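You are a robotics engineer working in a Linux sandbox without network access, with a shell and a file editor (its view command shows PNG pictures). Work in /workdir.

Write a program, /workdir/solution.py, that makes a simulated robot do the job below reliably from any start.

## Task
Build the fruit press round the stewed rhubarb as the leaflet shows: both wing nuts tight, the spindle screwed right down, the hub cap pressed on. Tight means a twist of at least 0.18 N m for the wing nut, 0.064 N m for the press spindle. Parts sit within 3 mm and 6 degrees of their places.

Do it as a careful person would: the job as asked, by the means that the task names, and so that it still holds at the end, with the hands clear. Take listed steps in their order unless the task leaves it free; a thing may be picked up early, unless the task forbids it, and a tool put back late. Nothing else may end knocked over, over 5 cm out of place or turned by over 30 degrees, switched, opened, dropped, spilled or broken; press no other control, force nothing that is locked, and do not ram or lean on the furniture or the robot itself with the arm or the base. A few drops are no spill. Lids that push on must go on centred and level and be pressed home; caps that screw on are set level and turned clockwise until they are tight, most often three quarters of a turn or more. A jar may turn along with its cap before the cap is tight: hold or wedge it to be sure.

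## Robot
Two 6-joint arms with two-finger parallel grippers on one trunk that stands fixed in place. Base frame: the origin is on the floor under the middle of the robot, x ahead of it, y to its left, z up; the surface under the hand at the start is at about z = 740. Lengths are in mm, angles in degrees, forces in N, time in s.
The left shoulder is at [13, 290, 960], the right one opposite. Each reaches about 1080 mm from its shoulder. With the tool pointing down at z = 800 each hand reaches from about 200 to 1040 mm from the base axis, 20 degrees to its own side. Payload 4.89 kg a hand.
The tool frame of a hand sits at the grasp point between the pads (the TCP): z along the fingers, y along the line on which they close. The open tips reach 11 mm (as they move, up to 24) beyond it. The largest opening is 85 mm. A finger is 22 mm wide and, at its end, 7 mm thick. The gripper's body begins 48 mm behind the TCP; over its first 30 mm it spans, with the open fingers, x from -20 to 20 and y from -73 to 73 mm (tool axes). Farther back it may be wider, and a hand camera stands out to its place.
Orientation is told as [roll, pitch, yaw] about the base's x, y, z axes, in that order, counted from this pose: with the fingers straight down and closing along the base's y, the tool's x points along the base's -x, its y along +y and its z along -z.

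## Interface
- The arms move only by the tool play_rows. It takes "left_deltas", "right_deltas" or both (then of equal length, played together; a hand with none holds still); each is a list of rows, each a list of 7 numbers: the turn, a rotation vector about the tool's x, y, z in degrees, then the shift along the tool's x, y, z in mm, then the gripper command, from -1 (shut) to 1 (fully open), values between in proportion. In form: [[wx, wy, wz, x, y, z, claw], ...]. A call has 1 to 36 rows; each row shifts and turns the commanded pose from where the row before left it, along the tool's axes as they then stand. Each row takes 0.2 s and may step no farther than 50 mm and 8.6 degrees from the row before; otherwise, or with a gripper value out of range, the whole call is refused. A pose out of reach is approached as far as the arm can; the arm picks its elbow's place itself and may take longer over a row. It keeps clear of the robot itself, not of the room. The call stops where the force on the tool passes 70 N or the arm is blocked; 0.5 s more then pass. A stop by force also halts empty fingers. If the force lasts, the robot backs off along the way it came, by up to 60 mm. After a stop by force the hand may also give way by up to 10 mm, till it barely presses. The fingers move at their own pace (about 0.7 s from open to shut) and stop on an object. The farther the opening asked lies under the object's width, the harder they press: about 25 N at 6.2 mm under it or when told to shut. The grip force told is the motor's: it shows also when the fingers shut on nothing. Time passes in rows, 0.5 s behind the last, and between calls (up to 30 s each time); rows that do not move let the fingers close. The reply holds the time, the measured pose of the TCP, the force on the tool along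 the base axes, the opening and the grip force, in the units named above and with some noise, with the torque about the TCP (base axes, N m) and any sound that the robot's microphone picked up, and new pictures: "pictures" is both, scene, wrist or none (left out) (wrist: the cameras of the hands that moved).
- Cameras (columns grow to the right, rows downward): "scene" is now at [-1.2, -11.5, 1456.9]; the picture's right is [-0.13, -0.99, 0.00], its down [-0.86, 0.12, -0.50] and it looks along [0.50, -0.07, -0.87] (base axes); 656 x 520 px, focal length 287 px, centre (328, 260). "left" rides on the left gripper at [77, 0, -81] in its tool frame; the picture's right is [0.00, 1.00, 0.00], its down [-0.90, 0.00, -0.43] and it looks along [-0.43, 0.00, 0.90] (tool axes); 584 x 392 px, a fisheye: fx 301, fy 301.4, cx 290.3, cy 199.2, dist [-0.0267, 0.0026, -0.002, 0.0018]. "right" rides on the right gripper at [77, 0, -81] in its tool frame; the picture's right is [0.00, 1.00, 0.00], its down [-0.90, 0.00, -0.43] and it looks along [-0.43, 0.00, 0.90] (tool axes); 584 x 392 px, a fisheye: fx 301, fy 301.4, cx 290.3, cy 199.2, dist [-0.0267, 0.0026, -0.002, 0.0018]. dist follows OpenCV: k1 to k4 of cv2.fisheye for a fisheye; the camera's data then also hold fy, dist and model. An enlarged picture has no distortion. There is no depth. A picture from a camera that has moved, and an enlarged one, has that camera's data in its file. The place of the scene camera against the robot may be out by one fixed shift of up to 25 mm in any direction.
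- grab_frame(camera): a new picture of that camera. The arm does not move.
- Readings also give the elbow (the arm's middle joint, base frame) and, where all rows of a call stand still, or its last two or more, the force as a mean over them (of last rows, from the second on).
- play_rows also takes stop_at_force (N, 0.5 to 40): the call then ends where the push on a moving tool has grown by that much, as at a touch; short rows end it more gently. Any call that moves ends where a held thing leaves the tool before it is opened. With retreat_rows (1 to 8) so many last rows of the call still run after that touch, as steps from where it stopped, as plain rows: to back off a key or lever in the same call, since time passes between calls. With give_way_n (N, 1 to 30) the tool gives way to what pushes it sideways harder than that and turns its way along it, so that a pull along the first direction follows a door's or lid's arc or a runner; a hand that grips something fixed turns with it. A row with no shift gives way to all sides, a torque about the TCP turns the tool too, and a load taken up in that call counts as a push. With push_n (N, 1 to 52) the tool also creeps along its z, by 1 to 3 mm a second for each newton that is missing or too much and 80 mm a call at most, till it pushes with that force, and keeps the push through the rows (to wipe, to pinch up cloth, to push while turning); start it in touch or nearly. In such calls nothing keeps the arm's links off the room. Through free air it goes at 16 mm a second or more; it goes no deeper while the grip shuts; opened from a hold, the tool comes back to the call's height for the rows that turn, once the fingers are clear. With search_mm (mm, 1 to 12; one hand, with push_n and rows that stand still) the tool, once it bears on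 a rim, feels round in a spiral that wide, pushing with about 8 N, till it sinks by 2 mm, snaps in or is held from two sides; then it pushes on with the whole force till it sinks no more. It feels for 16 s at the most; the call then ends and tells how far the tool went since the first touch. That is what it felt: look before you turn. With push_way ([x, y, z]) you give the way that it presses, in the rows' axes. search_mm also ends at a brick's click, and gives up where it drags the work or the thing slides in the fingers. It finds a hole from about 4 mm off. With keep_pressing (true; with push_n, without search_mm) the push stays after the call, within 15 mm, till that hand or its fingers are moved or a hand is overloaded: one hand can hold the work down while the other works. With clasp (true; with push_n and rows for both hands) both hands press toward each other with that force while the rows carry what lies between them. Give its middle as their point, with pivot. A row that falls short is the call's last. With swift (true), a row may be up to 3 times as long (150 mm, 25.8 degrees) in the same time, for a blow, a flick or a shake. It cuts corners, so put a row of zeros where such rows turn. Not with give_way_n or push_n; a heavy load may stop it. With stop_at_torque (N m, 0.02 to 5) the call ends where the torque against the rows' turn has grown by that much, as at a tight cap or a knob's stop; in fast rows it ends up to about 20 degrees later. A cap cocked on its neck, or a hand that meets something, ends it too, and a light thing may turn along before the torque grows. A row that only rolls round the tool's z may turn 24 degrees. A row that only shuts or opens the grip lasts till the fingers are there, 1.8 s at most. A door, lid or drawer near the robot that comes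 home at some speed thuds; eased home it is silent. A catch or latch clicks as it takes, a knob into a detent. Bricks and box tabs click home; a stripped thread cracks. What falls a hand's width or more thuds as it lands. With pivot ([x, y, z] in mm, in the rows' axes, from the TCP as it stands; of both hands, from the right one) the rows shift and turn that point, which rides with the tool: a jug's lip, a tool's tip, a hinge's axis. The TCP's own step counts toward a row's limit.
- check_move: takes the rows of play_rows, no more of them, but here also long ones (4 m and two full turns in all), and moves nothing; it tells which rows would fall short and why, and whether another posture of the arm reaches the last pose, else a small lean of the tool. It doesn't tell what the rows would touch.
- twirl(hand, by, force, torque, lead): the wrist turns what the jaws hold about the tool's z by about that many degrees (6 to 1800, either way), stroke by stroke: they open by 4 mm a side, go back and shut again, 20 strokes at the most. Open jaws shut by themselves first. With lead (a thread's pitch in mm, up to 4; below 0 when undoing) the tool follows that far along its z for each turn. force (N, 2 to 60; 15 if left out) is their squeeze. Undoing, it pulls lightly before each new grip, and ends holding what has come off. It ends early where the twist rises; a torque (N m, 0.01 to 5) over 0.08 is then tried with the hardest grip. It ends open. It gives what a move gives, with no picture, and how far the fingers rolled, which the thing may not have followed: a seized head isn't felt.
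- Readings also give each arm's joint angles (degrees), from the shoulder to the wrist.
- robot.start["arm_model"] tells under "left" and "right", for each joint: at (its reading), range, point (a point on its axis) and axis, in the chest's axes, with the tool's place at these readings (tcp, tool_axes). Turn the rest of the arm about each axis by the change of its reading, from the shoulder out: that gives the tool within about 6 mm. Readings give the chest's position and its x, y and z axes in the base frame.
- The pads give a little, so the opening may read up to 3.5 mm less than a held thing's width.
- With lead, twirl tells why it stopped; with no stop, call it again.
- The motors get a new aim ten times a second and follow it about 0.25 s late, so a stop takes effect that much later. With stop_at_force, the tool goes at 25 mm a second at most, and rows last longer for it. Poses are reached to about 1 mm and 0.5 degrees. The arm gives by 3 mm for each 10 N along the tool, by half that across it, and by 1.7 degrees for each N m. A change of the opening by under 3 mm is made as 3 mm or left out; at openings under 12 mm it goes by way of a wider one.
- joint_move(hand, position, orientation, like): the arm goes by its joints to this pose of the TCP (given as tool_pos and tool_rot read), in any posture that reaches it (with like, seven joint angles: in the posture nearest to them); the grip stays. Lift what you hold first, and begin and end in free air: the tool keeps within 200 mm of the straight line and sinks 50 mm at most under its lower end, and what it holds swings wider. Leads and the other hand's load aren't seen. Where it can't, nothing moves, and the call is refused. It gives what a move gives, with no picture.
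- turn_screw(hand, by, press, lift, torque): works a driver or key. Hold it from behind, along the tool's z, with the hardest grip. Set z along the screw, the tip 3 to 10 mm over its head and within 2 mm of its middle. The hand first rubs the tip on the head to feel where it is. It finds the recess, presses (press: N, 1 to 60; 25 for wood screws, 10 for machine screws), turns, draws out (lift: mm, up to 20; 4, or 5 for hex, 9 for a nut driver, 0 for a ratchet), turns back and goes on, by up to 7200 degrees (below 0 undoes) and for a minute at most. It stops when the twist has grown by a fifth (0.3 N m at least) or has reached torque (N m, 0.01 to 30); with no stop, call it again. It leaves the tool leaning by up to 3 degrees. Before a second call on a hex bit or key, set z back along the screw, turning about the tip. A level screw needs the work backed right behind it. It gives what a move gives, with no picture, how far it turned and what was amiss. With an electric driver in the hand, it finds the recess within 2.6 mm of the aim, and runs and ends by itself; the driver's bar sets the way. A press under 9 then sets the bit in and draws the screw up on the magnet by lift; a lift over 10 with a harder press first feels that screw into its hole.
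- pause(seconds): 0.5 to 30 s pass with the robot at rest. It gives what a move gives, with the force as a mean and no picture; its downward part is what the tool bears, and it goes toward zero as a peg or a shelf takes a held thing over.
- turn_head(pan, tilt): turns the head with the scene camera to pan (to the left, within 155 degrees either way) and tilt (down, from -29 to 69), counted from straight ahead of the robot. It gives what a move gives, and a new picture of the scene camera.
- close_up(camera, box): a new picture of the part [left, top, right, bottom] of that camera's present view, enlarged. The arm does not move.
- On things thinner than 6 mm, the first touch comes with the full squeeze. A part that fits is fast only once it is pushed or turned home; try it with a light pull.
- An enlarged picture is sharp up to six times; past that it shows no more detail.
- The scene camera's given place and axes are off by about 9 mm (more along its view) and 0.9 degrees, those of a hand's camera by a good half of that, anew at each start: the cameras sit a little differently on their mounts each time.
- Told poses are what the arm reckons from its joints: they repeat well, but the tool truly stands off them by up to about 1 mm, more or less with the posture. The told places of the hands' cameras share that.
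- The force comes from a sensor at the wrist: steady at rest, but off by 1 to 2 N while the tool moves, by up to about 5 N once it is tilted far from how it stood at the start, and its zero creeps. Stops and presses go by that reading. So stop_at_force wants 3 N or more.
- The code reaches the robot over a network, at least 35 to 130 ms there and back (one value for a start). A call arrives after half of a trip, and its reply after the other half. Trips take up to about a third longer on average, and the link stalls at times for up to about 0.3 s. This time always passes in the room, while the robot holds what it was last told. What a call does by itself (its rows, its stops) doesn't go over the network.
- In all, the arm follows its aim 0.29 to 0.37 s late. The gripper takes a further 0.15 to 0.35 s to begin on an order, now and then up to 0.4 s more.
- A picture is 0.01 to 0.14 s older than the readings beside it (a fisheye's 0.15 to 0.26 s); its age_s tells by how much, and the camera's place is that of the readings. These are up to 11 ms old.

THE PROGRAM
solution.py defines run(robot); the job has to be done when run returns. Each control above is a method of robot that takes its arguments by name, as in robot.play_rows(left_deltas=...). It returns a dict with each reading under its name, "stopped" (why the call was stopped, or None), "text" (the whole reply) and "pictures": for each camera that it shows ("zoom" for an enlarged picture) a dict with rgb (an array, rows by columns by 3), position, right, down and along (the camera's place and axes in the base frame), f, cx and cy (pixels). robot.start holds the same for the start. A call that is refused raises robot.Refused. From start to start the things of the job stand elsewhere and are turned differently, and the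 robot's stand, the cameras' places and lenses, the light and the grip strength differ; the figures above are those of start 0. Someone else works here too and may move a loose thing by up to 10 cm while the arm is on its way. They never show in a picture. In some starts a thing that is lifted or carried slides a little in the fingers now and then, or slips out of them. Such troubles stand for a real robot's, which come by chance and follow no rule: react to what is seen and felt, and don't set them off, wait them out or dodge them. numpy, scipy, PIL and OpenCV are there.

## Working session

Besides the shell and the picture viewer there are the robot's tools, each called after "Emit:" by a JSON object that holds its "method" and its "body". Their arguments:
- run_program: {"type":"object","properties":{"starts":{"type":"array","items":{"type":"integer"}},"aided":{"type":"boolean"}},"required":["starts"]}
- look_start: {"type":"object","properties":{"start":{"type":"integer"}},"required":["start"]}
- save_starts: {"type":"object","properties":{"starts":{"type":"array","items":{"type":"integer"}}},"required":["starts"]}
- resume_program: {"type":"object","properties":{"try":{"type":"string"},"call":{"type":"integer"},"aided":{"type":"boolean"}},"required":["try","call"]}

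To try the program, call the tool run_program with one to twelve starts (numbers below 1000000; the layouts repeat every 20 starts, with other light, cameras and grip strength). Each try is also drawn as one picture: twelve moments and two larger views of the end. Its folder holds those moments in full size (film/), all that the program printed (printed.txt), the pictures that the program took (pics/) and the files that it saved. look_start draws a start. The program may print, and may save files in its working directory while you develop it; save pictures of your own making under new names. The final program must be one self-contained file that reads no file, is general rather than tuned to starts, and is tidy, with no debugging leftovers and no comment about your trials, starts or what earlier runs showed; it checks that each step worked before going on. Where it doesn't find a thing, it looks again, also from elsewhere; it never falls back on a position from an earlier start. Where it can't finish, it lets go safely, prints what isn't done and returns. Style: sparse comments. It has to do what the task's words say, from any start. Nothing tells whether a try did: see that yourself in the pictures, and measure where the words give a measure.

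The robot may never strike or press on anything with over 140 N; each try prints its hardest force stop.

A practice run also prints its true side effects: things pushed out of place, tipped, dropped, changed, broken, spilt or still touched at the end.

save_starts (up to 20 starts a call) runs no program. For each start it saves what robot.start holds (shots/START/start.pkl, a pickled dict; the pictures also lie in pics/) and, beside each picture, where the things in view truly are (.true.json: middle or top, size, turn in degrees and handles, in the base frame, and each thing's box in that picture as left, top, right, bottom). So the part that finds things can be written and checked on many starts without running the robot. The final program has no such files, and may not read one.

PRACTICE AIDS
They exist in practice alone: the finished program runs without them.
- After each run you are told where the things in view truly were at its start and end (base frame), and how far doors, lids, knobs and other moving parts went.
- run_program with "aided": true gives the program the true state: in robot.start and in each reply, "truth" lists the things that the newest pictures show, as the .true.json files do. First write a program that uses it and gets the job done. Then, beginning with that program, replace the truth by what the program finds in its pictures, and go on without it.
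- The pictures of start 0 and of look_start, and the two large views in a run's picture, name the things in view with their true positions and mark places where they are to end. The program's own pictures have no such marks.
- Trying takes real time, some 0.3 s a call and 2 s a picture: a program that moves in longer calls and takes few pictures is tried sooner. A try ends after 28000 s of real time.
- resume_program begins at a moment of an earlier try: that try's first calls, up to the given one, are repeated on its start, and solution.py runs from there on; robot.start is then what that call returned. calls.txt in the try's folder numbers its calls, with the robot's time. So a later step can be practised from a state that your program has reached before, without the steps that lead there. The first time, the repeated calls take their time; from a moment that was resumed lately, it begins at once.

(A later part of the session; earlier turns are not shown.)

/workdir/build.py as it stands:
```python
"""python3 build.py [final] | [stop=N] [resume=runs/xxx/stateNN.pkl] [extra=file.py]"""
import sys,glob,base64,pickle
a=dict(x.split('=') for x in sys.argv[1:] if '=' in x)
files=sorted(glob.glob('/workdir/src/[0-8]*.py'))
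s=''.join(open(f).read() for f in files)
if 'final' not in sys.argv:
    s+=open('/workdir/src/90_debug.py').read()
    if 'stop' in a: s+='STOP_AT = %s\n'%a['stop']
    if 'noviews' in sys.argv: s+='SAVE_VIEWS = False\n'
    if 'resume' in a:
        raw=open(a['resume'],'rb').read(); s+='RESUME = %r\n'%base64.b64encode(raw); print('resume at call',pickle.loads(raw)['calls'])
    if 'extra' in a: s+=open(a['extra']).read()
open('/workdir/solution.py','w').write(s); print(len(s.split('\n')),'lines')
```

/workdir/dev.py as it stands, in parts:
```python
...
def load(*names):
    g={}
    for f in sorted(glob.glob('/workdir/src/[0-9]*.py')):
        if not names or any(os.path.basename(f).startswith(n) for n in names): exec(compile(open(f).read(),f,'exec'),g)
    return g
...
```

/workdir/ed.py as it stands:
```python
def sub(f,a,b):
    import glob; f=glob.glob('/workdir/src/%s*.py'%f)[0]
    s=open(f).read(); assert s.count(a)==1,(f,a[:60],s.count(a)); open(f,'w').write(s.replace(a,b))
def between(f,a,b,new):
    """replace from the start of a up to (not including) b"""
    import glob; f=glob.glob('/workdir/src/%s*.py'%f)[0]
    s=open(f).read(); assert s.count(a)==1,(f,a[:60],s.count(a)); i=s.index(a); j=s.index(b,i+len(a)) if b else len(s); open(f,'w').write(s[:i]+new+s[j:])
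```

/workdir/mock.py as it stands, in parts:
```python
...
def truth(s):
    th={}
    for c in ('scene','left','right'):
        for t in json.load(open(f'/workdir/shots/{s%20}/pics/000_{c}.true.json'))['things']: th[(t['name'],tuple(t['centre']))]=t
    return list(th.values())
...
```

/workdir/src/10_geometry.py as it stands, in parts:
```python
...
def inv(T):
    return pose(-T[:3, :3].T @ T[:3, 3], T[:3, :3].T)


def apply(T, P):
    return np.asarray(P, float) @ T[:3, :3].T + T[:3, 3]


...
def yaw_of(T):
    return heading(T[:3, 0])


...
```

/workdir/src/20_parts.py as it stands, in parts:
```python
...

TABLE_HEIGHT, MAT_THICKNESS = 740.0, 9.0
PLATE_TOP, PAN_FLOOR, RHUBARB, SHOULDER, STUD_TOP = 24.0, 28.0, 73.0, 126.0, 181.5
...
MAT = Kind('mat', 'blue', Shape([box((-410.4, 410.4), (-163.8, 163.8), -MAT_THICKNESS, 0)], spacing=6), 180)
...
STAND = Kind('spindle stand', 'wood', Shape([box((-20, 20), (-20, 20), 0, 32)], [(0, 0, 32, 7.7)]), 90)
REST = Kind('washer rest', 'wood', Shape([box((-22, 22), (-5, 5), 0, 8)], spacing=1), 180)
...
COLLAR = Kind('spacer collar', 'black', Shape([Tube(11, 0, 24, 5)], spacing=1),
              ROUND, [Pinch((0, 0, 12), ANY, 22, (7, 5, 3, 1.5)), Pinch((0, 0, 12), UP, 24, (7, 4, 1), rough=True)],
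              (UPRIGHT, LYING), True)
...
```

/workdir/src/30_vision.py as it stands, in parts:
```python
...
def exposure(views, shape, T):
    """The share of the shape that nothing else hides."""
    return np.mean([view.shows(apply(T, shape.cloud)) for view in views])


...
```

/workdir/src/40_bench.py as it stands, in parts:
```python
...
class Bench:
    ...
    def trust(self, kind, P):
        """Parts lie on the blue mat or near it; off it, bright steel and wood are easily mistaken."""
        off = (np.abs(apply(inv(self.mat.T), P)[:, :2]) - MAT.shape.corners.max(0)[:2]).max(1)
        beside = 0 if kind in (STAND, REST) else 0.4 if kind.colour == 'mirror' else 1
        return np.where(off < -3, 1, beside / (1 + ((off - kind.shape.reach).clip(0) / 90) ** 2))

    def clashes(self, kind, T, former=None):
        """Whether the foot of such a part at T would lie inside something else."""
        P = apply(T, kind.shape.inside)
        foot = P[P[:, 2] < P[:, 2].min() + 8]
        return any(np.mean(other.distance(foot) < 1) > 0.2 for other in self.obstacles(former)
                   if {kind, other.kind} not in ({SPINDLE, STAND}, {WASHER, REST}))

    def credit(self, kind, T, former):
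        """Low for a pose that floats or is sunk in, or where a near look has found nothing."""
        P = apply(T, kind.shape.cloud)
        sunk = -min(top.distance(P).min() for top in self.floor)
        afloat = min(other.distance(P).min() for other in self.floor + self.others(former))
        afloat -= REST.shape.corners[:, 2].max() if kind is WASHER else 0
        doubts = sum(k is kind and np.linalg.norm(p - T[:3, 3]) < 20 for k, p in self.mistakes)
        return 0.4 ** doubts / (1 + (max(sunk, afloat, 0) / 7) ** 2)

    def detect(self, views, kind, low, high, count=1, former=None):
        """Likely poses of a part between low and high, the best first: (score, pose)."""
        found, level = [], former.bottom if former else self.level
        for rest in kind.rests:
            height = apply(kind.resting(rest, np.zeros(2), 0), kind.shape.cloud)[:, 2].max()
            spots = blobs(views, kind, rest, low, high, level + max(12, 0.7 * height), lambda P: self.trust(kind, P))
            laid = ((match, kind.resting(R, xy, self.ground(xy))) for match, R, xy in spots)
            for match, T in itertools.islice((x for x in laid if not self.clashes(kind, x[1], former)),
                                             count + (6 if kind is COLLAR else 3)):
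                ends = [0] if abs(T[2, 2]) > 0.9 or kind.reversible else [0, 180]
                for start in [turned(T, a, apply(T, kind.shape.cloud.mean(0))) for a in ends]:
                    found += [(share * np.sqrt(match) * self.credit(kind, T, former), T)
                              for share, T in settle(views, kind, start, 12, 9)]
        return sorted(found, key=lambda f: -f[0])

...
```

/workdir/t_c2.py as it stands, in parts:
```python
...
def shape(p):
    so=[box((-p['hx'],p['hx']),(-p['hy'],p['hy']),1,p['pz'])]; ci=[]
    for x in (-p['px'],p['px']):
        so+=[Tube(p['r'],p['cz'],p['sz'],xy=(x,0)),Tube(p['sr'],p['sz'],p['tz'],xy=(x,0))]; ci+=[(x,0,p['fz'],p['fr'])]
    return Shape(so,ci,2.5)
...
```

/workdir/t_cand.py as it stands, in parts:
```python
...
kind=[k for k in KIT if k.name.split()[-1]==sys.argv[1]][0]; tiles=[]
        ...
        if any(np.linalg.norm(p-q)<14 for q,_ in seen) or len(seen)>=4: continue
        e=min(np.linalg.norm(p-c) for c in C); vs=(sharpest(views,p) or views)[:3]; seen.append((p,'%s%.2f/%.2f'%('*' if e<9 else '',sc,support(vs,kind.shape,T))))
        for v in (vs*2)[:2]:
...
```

```bash
cd /workdir && cat ed.py; cp -r src src_019b; python3 - <<'E'
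from ed import *
sub('40','''        off = (np.abs(apply(inv(self.mat.T), P)[:, :2]) - MAT.shape.corners.max(0)[:2]).max(1)
        beside = 0 if kind in (STAND, REST) else 0.4 if kind.colour == 'mirror' else 1
        return np.where(off < -3, 1, beside / (1 + ((off - kind.shape.reach).clip(0) / 90) ** 2))
''','''        local, half = apply(inv(self.mat.T), P)[:, :2], MAT.shape.corners.max(0)[:2]
        off, on_table = (np.abs(local) - half).max(1), local[:, 1] > -half[1] - TABLE_MARGIN
        beside = 0 if kind in (STAND, REST) else 0.4 if kind.colour == 'mirror' else 1
        return np.where(off < -3, 1, on_table * beside / (1 + ((off - kind.shape.reach).clip(0) / 90) ** 2))
''')
sub('20','TABLE_HEIGHT, MAT_THICKNESS = 740.0, 9.0','TABLE_HEIGHT, MAT_THICKNESS, TABLE_MARGIN = 740.0, 9.0, 40.0')
E
export OMP_NUM_THREADS=1; ls runs | grep -E "^01[89]" | tr '\n' ' '; python3 - <<'E'
from t_survey import *
for s in range(20):
    S=pickle.load(open('states/%d.pkl'%s,'rb')); M=S['mat']; out=[]
    for x in truth(s):
        l=apply(inv(M),x['centre']); 
        if abs(l[1])>150 or abs(l[0])>390: out.append('%s %s'%(x['name'].split()[-1],l[:2].round()))
    print(s,M[:2,3].round(),round(yaw_of(M),1),out)
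E
```

```text
def sub(f,a,b):
    import glob; f=glob.glob('/workdir/src/%s*.py'%f)[0]
    s=open(f).read(); assert s.count(a)==1,(f,a[:60],s.count(a)); open(f,'w').write(s.replace(a,b))
def between(f,a,b,new):
    """replace from the start of a up to (not including) b"""
    import glob; f=glob.glob('/workdir/src/%s*.py'%f)[0]
    s=open(f).read(); assert s.count(a)==1,(f,a[:60],s.count(a)); i=s.index(a); j=s.index(b,i+len(a)) if b else len(s); open(f,'w').write(s[:i]+new+s[j:])
018_start81 018_start82 018_start84 018_start85 018_start87 018_start88 018_start90 018_start92 018_start94 018_start96 018_start97 018_start99 019_start101 019_start102 019_start104 019_start106 019_start107 019_start109 019_start110 019_start111 019_start112 019_start114 019_start116 019_start119 0 [385. -59.] -89.8 ['block [442. -11.]', 'collar [ 409. -144.]', 'block [ 309. -160.]']
1 [484. -58.] -89.9 ['block [ 395. -116.]', 'nut [427. -33.]']
2 [385.  -8.] -89.9 ['block [ -17. -158.]', 'collar [ 315. -161.]', 'pad [443. -18.]', 'nut [423. -93.]']
3 [685. -59.] -89.7 ['block [ 167. -158.]', 'collar [ 434. -132.]', 'pad [444. 110.]']
4 [435. -57.] -89.9 ['block [435.   3.]', 'collar [ 435. -143.]', 'nut [434.  80.]']
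5 [484. -58.] -89.9 ['collar [439. -82.]', 'collar [392.  90.]']
6 [535.  42.] -89.9 ['collar [ 358. -156.]', 'collar [446. 101.]', 'pad [ 443. -123.]', 'nut [439.  -3.]']
7 [384.  -8.] -90.0 ['collar [ 130. -183.]', 'block [ 411. -112.]', 'pad [ 248. -158.]', 'nut [436. -42.]']
8 [485.  -7.] -90.0 ['block [425. -26.]', 'collar [ 440. -164.]', 'pad [406. -89.]', 'nut [436.  66.]']
9 [ 386. -110.] -90.0 ['collar [ 373. -159.]', 'board [-332.  152.]', 'pad [441. -48.]', 'nut [437.  75.]']
10 [434.  -8.] -90.0 ['collar [437. -70.]', 'nut [417. -17.]']
11 [385.  -7.] -90.0 ['block [ 169. -163.]', 'collar [ 379. -151.]', 'block [ 437. -163.]', 'collar [402. -57.]', 'pad [425.  12.]', 'nut [407. -96.]']
12 [ 385. -107.] -89.9 ['block [447. -15.]', 'block [ 439. -144.]', 'collar [441. 134.]']
13 [484.  -8.] -90.2 ['block [ 207. -158.]', 'block [436. 117.]', 'collar [ 331. -150.]', 'pad [431. -69.]']
14 [ 434. -108.] -90.0 ['block [ 168. -150.]', 'collar [ 305. -156.]', 'nut [425. -53.]']
15 [435.  -9.] -89.9 ['block [ 174. -159.]', 'pad [441.  57.]']
16 [384. -58.] -90.0 ['block [  13. -160.]', 'collar [432. 104.]', 'pad [ 396. -149.]', 'nut [434. -16.]']
17 [534. -57.] -90.1 ['block [ 179. -161.]', 'block [443.  28.]', 'pad [ 270. -153.]', 'wheel [ 438. -107.]']
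18 [485.  -9.] -89.9 ['collar [442. -15.]', 'collar [ 442. -132.]', 'pad [ 363. -164.]', 'nut [393.  42.]']
19 [434. -57.] -90.0 ['collar [400. -64.]', 'block [ 431. -138.]', 'nut [428.  17.]']
```

```bash
cd /workdir && export OMP_NUM_THREADS=1; (python3 t_cand.py collar 018_start81 018_start82 018_start84 018_start85 018_start87 018_start88 018_start90 018_start92 018_start94 018_start96 018_start97 > /tmp/a.txt 2>&1 &  python3 t_cand.py collar 018_start99 019_start101 019_start102 019_start104 019_start106 019_start107 019_start110 019_start111 019_start112 019_start114 019_start116 019_start119 > /tmp/b.txt 2>&1; wait); cat /tmp/a.txt /tmp/b.txt
```

```text
81 ['*0.79/0.84', '*0.76/0.83', '0.22/0.21', '0.21/0.31'] 5s
82 ['*0.63/0.74', '*0.55/0.69', '0.35/0.54', '0.32/0.00'] 5s
84 ['*0.68/0.80', '0.39/0.71', '0.37/0.30', '0.31/0.44'] 5s
85 ['*0.58/0.73', '*0.52/0.72', '0.35/0.11', '0.26/0.39'] 5s
87 ['*0.72/0.77', '*0.51/0.69', '0.28/0.44', '0.23/0.43'] 5s
88 ['*0.64/0.78', '*0.36/0.49', '0.35/0.46', '0.34/0.69'] 5s
90 ['*0.63/0.79', '0.46/0.13', '0.43/0.00', '0.41/0.00'] 5s
92 ['*0.69/0.77', '*0.54/0.71', '0.49/0.00', '0.35/0.52'] 5s
94 ['*0.72/0.79', '*0.60/0.72', '0.39/0.61', '0.39/0.28'] 4s
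96 ['*0.74/0.83', '0.49/0.85', '0.44/0.71', '*0.43/0.62'] 5s
97 ['*0.73/0.80', '*0.65/0.79', '0.44/0.68', '0.40/0.50'] 5s
99 ['*0.70/0.80', '*0.69/0.81', '0.39/0.58', '0.34/0.54'] 5s
101 ['*0.77/0.84', '*0.70/0.78', '0.25/0.66', '0.24/0.37'] 5s
102 ['*0.58/0.69', '*0.56/0.69', '0.27/0.00', '0.24/0.00'] 6s
104 ['*0.61/0.69', '0.43/0.51', '*0.33/0.47', '0.30/0.57'] 5s
106 ['*0.75/0.90', '*0.61/0.79', '0.18/0.28', '0.18/0.31'] 5s
107 ['*0.71/0.80', '0.47/0.00', '*0.44/0.68', '0.39/0.36'] 5s
110 ['*0.67/0.82', '*0.63/0.78', '0.38/0.00', '0.37/0.21'] 5s
111 ['*0.69/0.80', '*0.64/0.75', '0.29/0.51', '0.26/0.44'] 5s
112 ['*0.70/0.80', '*0.58/0.76', '0.37/0.65', '0.29/0.47'] 5s
114 ['*0.68/0.77', '*0.68/0.77', '0.39/0.08', '0.31/0.54'] 4s
116 ['*0.70/0.81', '0.47/0.89', '*0.34/0.50', '0.28/0.42'] 5s
119 ['*0.71/0.72', '*0.66/0.77', '0.53/0.00', '0.44/0.62'] 5s
```

```bash
cd /workdir && export OMP_NUM_THREADS=1; sed -i "s|'%s%.2f/%.2f'%('\*' if e<9 else '',sc,support(vs,kind.shape,T))|'%s%.2f/%.2f/e%.1f%s'%('*' if e<9 else '',sc,support(vs,kind.shape,T),exposure(views,kind.shape,T)*6,'L' if lies(T) else 'U')|" t_cand.py; (python3 t_cand.py collar 018_start81 018_start82 018_start84 018_start85 018_start87 018_start88 018_start90 018_start92 018_start94 018_start96 018_start97 > /tmp/a.txt 2>&1 &  python3 t_cand.py collar 018_start99 019_start101 019_start102 019_start104 019_start106 019_start107 019_start110 019_start111 019_start112 019_start114 019_start116 019_start119 > /tmp/b.txt 2>&1; wait); cat /tmp/a.txt /tmp/b.txt
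```

```text
81 ['*0.79/0.84/e2.9U', '*0.76/0.83/e3.2U', '0.22/0.21/e1.8U', '0.21/0.31/e2.1L'] 4s
82 ['*0.63/0.74/e2.5U', '*0.55/0.69/e3.1U', '0.35/0.54/e1.2L', '0.32/0.00/e0.3U'] 4s
84 ['*0.68/0.80/e2.6U', '0.39/0.71/e1.4L', '0.37/0.30/e1.9L', '0.31/0.44/e1.1L'] 3s
85 ['*0.58/0.73/e2.0U', '*0.52/0.72/e2.0L', '0.35/0.11/e0.5L', '0.26/0.39/e1.1U'] 4s
87 ['*0.72/0.77/e3.8U', '*0.51/0.69/e2.0L', '0.28/0.44/e2.1L', '0.23/0.43/e0.6U'] 4s
88 ['*0.64/0.78/e4.0U', '*0.36/0.49/e1.8U', '0.35/0.46/e0.8L', '0.34/0.69/e1.5L'] 4s
90 ['*0.63/0.79/e4.0U', '0.46/0.13/e0.5U', '0.43/0.00/e0.3U', '0.41/0.00/e0.1U'] 4s
92 ['*0.69/0.77/e3.6U', '*0.54/0.71/e2.0U', '0.49/0.00/e0.3L', '0.35/0.52/e1.3L'] 4s
94 ['*0.72/0.79/e2.0U', '*0.60/0.72/e2.7U', '0.39/0.61/e1.0L', '0.39/0.28/e0.5L'] 3s
96 ['*0.74/0.83/e4.0U', '0.49/0.85/e0.1L', '0.44/0.71/e1.7L', '*0.43/0.62/e2.0L'] 4s
97 ['*0.73/0.80/e4.0U', '*0.65/0.79/e4.0U', '0.44/0.68/e0.6L', '0.40/0.50/e0.7L'] 4s
99 ['*0.70/0.80/e3.0U', '*0.69/0.81/e2.0U', '0.39/0.58/e0.5L', '0.34/0.54/e1.9U'] 4s
101 ['*0.77/0.84/e2.1U', '*0.70/0.78/e2.1U', '0.25/0.66/e0.4U', '0.24/0.37/e1.4U'] 4s
102 ['*0.58/0.69/e3.8U', '*0.56/0.69/e3.7U', '0.27/0.00/e0.0U', '0.24/0.00/e0.3U'] 4s
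104 ['*0.61/0.69/e3.7U', '0.43/0.51/e0.4U', '*0.33/0.47/e2.0U', '0.30/0.57/e0.5L'] 4s
106 ['*0.75/0.90/e3.3U', '*0.61/0.79/e2.0U', '0.18/0.28/e2.0L', '0.18/0.31/e2.0L'] 4s
107 ['*0.71/0.80/e4.0U', '0.47/0.00/e0.1U', '*0.44/0.68/e2.0L', '0.39/0.36/e0.1L'] 4s
110 ['*0.67/0.82/e4.0U', '*0.63/0.78/e2.0L', '0.38/0.00/e0.4L', '0.37/0.21/e0.7L'] 4s
111 ['*0.69/0.80/e2.5U', '*0.64/0.75/e2.0U', '0.29/0.51/e1.0L', '0.26/0.44/e1.1U'] 4s
112 ['*0.70/0.80/e3.7U', '*0.58/0.76/e2.0U', '0.37/0.65/e1.5L', '0.29/0.47/e1.9U'] 4s
114 ['*0.68/0.77/e2.0U', '*0.68/0.77/e2.7U', '0.39/0.08/e0.3U', '0.31/0.54/e0.8L'] 3s
116 ['*0.70/0.81/e4.0U', '0.47/0.89/e0.0L', '*0.34/0.50/e2.0U', '0.28/0.42/e1.2U'] 4s
119 ['*0.71/0.72/e3.5U', '*0.66/0.77/e2.0U', '0.53/0.00/e0.1U', '0.44/0.62/e1.0L'] 4s
```

```bash
cd /workdir && export OMP_NUM_THREADS=1; python3 - <<'E'
from ed import *
sub('40','''    def credit(self, kind, T, former):
        """Low for a pose that floats or is sunk in, or where a near look has found nothing."""
''','''    def credit(self, views, kind, T, former):
        """Low for a pose that floats, is sunk in or hardly in view, or where a near look has found nothing."""
''')
sub('40','''        return 0.4 ** doubts / (1 + (max(sunk, afloat, 0) / 7) ** 2)
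''','''        return min(1, 3 * exposure(views, kind.shape, T)) * 0.4 ** doubts / (1 + (max(sunk, afloat, 0) / 7) ** 2)
''')
between('40','''            for match, T in itertools.islice((x for x in laid''','''                ends = [0] if''','''            likely = ((match, T) for match, T in laid
                      if exposure(views, kind.shape, T) > 0.1 and not self.clashes(kind, T, former))
            for match, T in itertools.islice(likely, count + (6 if kind is COLLAR else 3)):
''')
sub('40','self.credit(kind, T, former), T)','self.credit(views, kind, T, former), T)')
E
(python3 t_cand.py collar 018_start81 018_start82 018_start84 018_start85 018_start87 018_start88 018_start90 018_start92 018_start94 018_start96 018_start97 > /tmp/a.txt 2>&1 &  python3 t_cand.py collar 018_start99 019_start101 019_start102 019_start104 019_start106 019_start107 019_start110 019_start111 019_start112 019_start114 019_start116 019_start119 > /tmp/b.txt 2>&1; wait); cat /tmp/a.txt /tmp/b.txt
```

```text
81 ['*0.79/0.84/e2.9U', '*0.76/0.83/e3.2U', '0.21/0.31/e2.1L', '0.20/0.21/e1.8U'] 5s
82 ['*0.63/0.74/e2.5U', '*0.55/0.69/e3.1U', '0.20/0.54/e1.2L', '0.19/0.44/e1.4L'] 4s
84 ['*0.68/0.80/e2.6U', '0.36/0.30/e1.9L', '*0.31/0.38/e2.0L', '0.27/0.71/e1.4L'] 4s
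85 ['*0.58/0.73/e2.0U', '*0.52/0.72/e2.0L', '0.19/0.20/e1.9L', '0.14/0.39/e1.1U'] 4s
87 ['*0.72/0.77/e3.8U', '*0.51/0.69/e2.0L', '0.28/0.44/e2.1L', '0.21/0.36/e2.3U'] 5s
88 ['*0.64/0.78/e4.0U', '0.34/0.70/e1.6L', '*0.32/0.49/e1.8U', '0.25/0.69/e1.5L'] 5s
90 ['*0.63/0.79/e4.0U', '*0.38/0.52/e2.0L', '0.20/0.47/e1.2L', '0.17/0.26/e2.0L'] 4s
92 ['*0.69/0.77/e3.6U', '*0.54/0.71/e2.0U', '0.25/0.43/e1.9U', '0.22/0.52/e1.3L'] 4s
94 ['*0.70/0.79/e2.0U', '*0.60/0.72/e2.7U', '0.27/0.42/e2.0L', '0.20/0.61/e1.0L'] 4s
96 ['*0.74/0.83/e4.0U', '*0.43/0.62/e2.0L', '0.37/0.71/e1.7L', '0.24/0.41/e3.2L'] 5s
97 ['*0.73/0.80/e4.0U', '*0.65/0.79/e4.0U', '0.28/0.49/e1.7L', '0.27/0.37/e2.0L'] 4s
99 ['*0.70/0.80/e3.0U', '*0.69/0.81/e2.0U', '0.32/0.54/e1.9U', '0.27/0.39/e1.9L'] 5s
101 ['*0.77/0.84/e2.1U', '*0.70/0.78/e2.1U', '0.21/0.32/e1.9L', '0.16/0.30/e1.5L'] 4s
102 ['*0.58/0.69/e3.8U', '*0.56/0.69/e3.7U', '0.20/0.33/e2.4U', '0.13/0.37/e1.1U'] 5s
104 ['*0.61/0.69/e3.7U', '*0.33/0.47/e2.0U', '0.19/0.28/e2.0L', '0.17/0.28/e1.9U'] 4s
106 ['*0.75/0.90/e3.3U', '*0.61/0.79/e2.0U', '0.18/0.28/e2.0L', '0.18/0.31/e2.0L'] 5s
107 ['*0.71/0.80/e4.0U', '*0.44/0.68/e2.0L', '0.14/0.49/e1.1L', '0.13/0.36/e1.5U'] 4s
110 ['*0.67/0.82/e4.0U', '*0.63/0.78/e2.0L', '0.20/0.48/e1.2L', '0.17/0.31/e1.8U'] 4s
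111 ['*0.69/0.80/e2.5U', '*0.64/0.75/e2.0U', '0.19/0.34/e3.5L', '0.19/0.38/e1.8L'] 5s
112 ['*0.70/0.80/e3.7U', '*0.58/0.76/e2.0U', '0.28/0.65/e1.5L', '0.28/0.47/e1.9U'] 5s
114 ['*0.68/0.77/e2.7U', '*0.67/0.77/e2.0U', '0.17/0.20/e1.8U', '0.15/0.42/e1.2U'] 4s
116 ['*0.70/0.81/e4.0U', '*0.34/0.50/e2.0U', '0.25/0.39/e2.0U', '0.20/0.33/e2.0L'] 5s
119 ['*0.71/0.72/e3.5U', '*0.66/0.77/e2.0U', '0.22/0.62/e1.0L', '0.21/0.33/e1.8U'] 4s
```

```bash
cd /workdir && export OMP_NUM_THREADS=1; cat mockall.sh; time ./mockall.sh 7 9 0 3 5 8 13 15 2>&1 | tail -40 | cut -c1-250
```

```text
#!/bin/bash
export OMP_NUM_THREADS=1; mkdir -p /tmp/mk; for s in "$@"; do echo $s; done | xargs -P2 -I{} sh -c 'timeout 250 python3 mock.py {} > /tmp/mk/{}.txt 2>&1'
for s in "$@"; do tr -d '\n' < /tmp/mk/$s.txt | sed -e 's/ \[[a-z]*->own tilt [0-9]*\]//g; s/\( TROUBLE[^;]*;\)\1*/\1/g; s/  */ /g; s/\.0//g; s/\. /,/g; s/\.\]/]/g; s/ a0//g' | awk '{ if (length($0)>520) print substr($0,1,400) " ... " substr($0,length($0)-110); else print }'; done
7 (block r l-24 d5) (pad r l-12 d1.5 a4) (collar r l12 d7 a4) LEVEL [nut->[ 410,-338] tilt 64] (nut r l12 d5 a-2 rough) [nut->[ 428,-372] tilt 12] [nut->[ 424,-380] tilt 64] (spindle r l-12 d7) (spindle r l0 d6 a-4 rough) (spindle r l-12 d7 a-4) [spi
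9 (block r l12 d5) (block l l0 d7) (collar r l24 d7) (nut r l0 d6 rough) [nut->[ 424,-469] tilt 0] [nut->[ 420,-480] tilt 64] done 17 sim 1187 calls 681 cpu 50
0 (board l l12 d7) (block l l0 d7) (pad r l-12 d3) (collar r l-12 d7) (collar r l24 d7 a4) (washer r l0 d3 a4) LEVEL [nut->[ 406,-371] tilt 63] [nut->[ 420,-429] tilt 64] [spindle->[ 491,-223] tilt 82] done 17 sim 1266 calls 711 cpu 55
3 [nut->[ 616,-305] tilt 63] [nut->[ 621,-429] tilt 61] (spindle r l24 d5 a-4) [spindle->[ 780,-251] tilt 65] done 17 sim 1197 calls 695 cpu 50
5 (collar r l12 d7) LEVEL [nut->[ 405,-350] tilt 66] LEVEL [nut->[ 439,-428] tilt 62] (spindle r l-12 d7) (spindle r l0 d6 rough) (spindle r l-12 d7) [spindle->[ 439,-418] tilt 0] (spindle r l-12 d7) [spindle->[ 598,-254] tilt 80] done 17 sim 1259 ca
8 (collar r l12 d7) LEVEL [nut->[ 424,-379] tilt 64] (nut r l0 d6 a-2 rough) [nut->[ 445,-370] tilt 0] [nut->[ 444,-379] tilt 64] done 17 sim 1218 calls 711 cpu 58
13 (collar r l-12 d7) [nut->[ 403,-341] tilt 67] [nut->[ 443,-380] tilt 64] (spindle r l-12 d7 a4) [spindle->[ 597,-204] tilt 77] done 17 sim 1196 calls 692 cpu 63
15 (block r l-12 d7) (collar r l0 d7 a4) (collar r l-12 d7) (nut r l0 d6 a2) [nut->[ 396,-320] tilt 63] [nut->[ 456,-381] tilt 65] (spindle r l-12 d7) [spindle->[ 540,-174] tilt 79] done 17 sim 1225 calls 701 cpu 59
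real	3m45.685s
user	7m24.737s
sys	0m1.858s
```

```bash
cd /workdir && ls pics | head -80; ls runs | head -20; ls runs/019_start101 | grep -v "^[ov][0-9]" | head -40; ls runs/00[1-5]*/ runs/00[1-5]*/pics | head -80
```

```text
M22.pkl
M23.pkl
M24.pkl
M25.pkl
M26.pkl
M27.pkl
M28.pkl
M30.pkl
M31.pkl
M32.pkl
M33.pkl
M35.pkl
a.png
b.png
c.png
i81_1233.png
i81_718.png
i81_729.png
i81_761.png
i81_779.png
i81_797.png
i81_815.png
i81_833.png
i81_851.png
i81_869.png
i81_893.png
i81_905.png
i81_917.png
i81_929.png
i81_941.png
i81_953.png
i81_965.png
i81_977.png
i81_989.png
i82_689.png
i85_553.png
i87_724.png
i88_642.png
i88_690.png
i88_784.png
i90_669.png
i90_766.png
i94_500.png
i94_529.png
i94_546.png
i94_575.png
i94_745.png
i96_673.png
m.png
m1.png
o1.txt
o2.txt
ov0.png
ov12.png
ov16.png
ov4.png
ov8.png
s46.png
s47.png
s48.png
002_start0
003_start0
004_start0
005_start0
006_start0
007_start0
008_start0
009_start1
010_start1
011_start1
012_start1
013_start1
014_start22
014_start23
014_start24
014_start25
014_start26
014_start27
014_start28
014_start30
calls.txt
film
film.png
log.txt
pics
printed.txt
solution.py
state00.pkl
state01.pkl
state02.pkl
state03.pkl
state04.pkl
state05.pkl
state06.pkl
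state07.pkl
state08.pkl
state09.pkl
state10.pkl
state11.pkl
state12.pkl
state13.pkl
state14.pkl
state15.pkl
state16.pkl
runs/002_start0/:
calls.txt
film
film.png
pics
printed.txt
solution.py

runs/002_start0/pics:
000_left.json
000_left.png
000_right.json
000_right.png
000_scene.json
000_scene.png
001_zoom.json
001_zoom.png
002_zoom.json
002_zoom.png
003_zoom.json
003_zoom.png
004_zoom.json
004_zoom.png
005_zoom.json
005_zoom.png
006_zoom.json
006_zoom.png
007_zoom.json
007_zoom.png
008_zoom.json
008_zoom.png

runs/003_start0/:
calls.txt
film
film.png
pics
printed.txt
solution.py

runs/003_start0/pics:
000_left.json
000_left.png
000_right.json
000_right.png
000_scene.json
000_scene.png
002_zoom.json
002_zoom.png
003_zoom.json
003_zoom.png
004_zoom.json
004_zoom.png
005_zoom.json
005_zoom.png
006_zoom.json
006_zoom.png
007_zoom.json
007_zoom.png
008_zoom.json
008_zoom.png
009_zoom.json
009_zoom.png
010_zoom.json
010_zoom.png
011_zoom.json
011_zoom.png
012_zoom.json
012_zoom.png
013_zoom.json
013_zoom.png
014_zoom.json
014_zoom.png
015_zoom.json
015_zoom.png
016_zoom.json
016_zoom.png

runs/004_start0/:
film
```

```bash
cd /workdir && cat mont.py; python3 mont.py pics/m.png 5 320 runs/003_start0/pics/0*_zoom.png; ls runs/019_start101/film
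```

```text
import sys,cv2,numpy as np,glob
# usage: mont.py out cols width files...
out=sys.argv[1]; cols=int(sys.argv[2]); w=int(sys.argv[3]); fs=sys.argv[4:]
ims=[]
for f in fs:
    im=cv2.imread(f); im=cv2.resize(im,(w,int(im.shape[0]*w/im.shape[1])),interpolation=cv2.INTER_AREA if w<im.shape[1] else cv2.INTER_CUBIC)
    cv2.putText(im,f.split('/')[-1][:-4],(4,14),0,0.45,(0,255,255),1); ims.append(im)
h=max(i.shape[0] for i in ims)
ims=[np.pad(i,((0,h-i.shape[0]),(0,0),(0,0))) for i in ims]
while len(ims)%cols: ims.append(np.zeros_like(ims[0]))
cv2.imwrite(out,np.vstack([np.hstack(ims[i:i+cols]) for i in range(0,len(ims),cols)]))
00_0s.png
01_52s.png
02_105s.png
03_177s.png
04_285s.png
05_441s.png
06_680s.png
07_886s.png
08_1097s.png
09_1281s.png
10_1582s.png
11_1859s.png
```

View /workdir/pics/m.png

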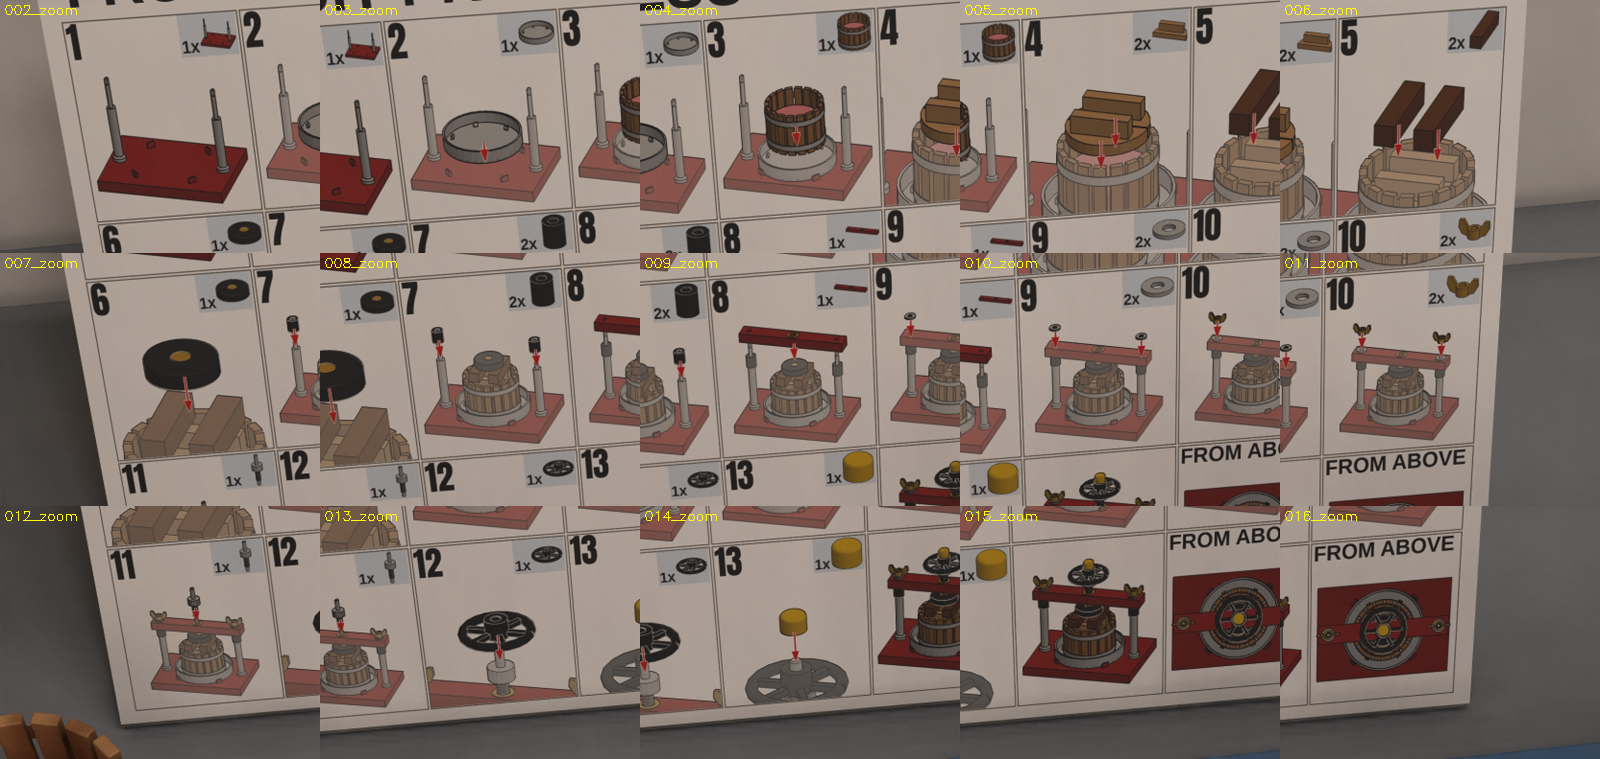

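```bash
cd /workdir && python3 - <<'E'
import cv2,numpy as np
a=cv2.imread('runs/003_start0/pics/006_zoom.png'); b=cv2.imread('runs/003_start0/pics/007_zoom.png'); print(a.shape,b.shape)
a=cv2.resize(a[60:460,90:460],None,fx=2.2,fy=2.2,interpolation=cv2.INTER_CUBIC); b=cv2.resize(b[60:460,150:520],None,fx=2.2,fy=2.2,interpolation=cv2.INTER_CUBIC)
im=(np.hstack([a,b]).astype(float)*1.4).clip(0,255).astype(np.uint8)
cv2.imwrite('pics/m.png',im)
E
cat runs/003_start0/pics/006_zoom.json
```

```text
(520, 656, 3) (520, 656, 3)
{"position": [-1.2, -11.5, 1456.9], "right": [-0.134, -0.991, 0.0], "down": [-0.858, 0.116, -0.5004], "along": [0.4959, -0.0671, -0.8658], "f": 3392.7, "cx": -366.9, "cy": 1825.9, "age_s": 0.031}
```

View /workdir/pics/m.png

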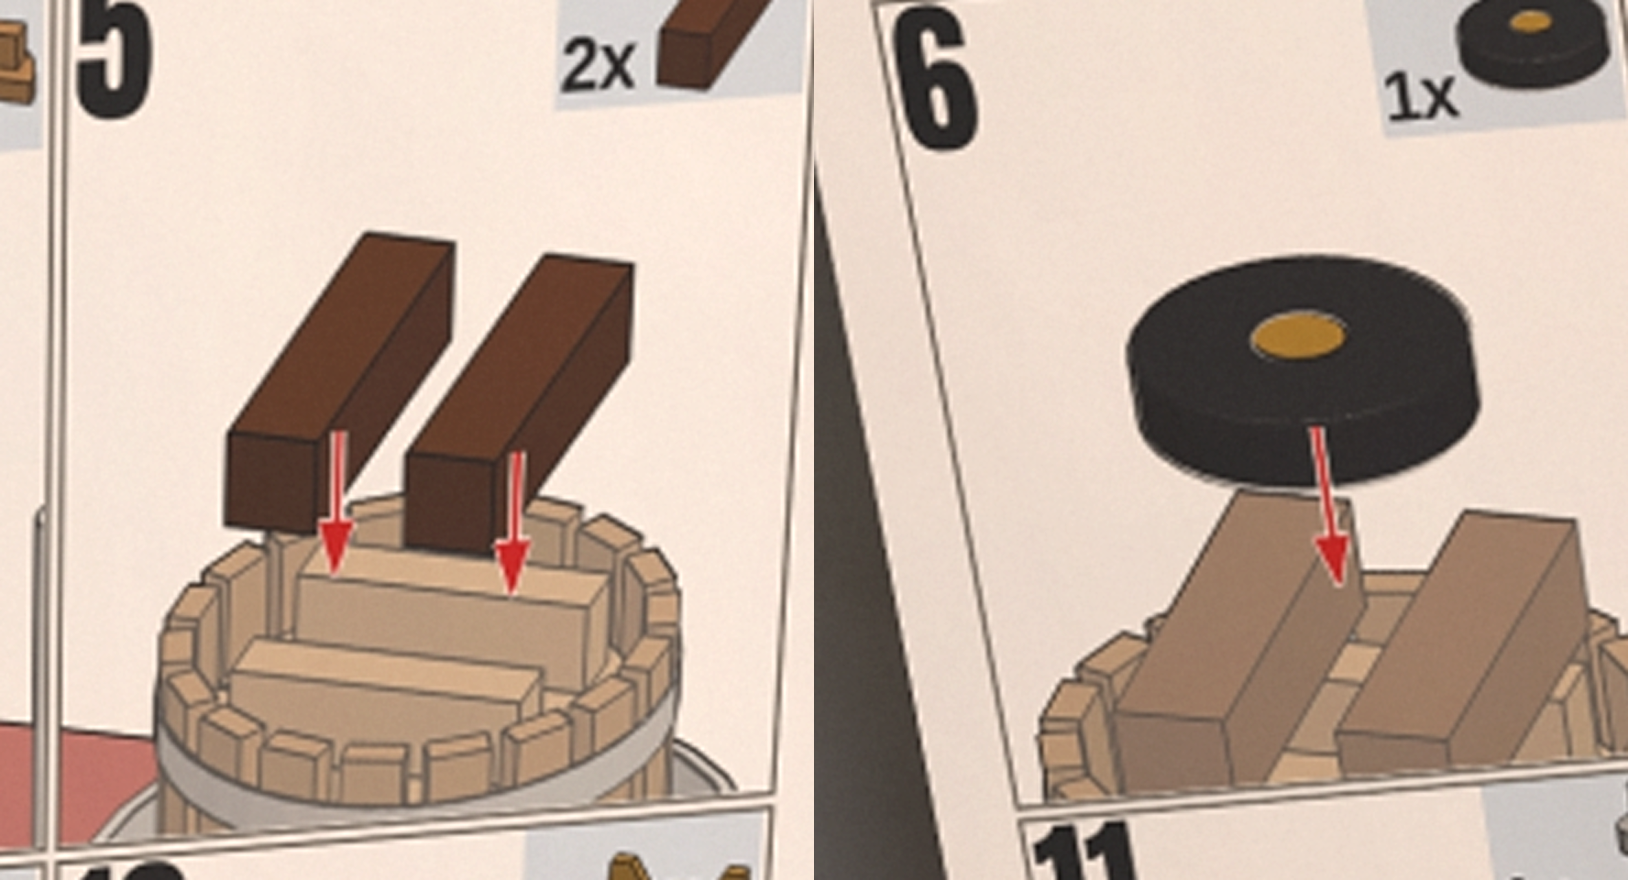

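```bash
cd /workdir && df -h . | tail -1; du -sh runs; python3 build.py
```

```text
/dev/vda        252G   12G   70G  14% /
9.6G	runs
2180 lines
```

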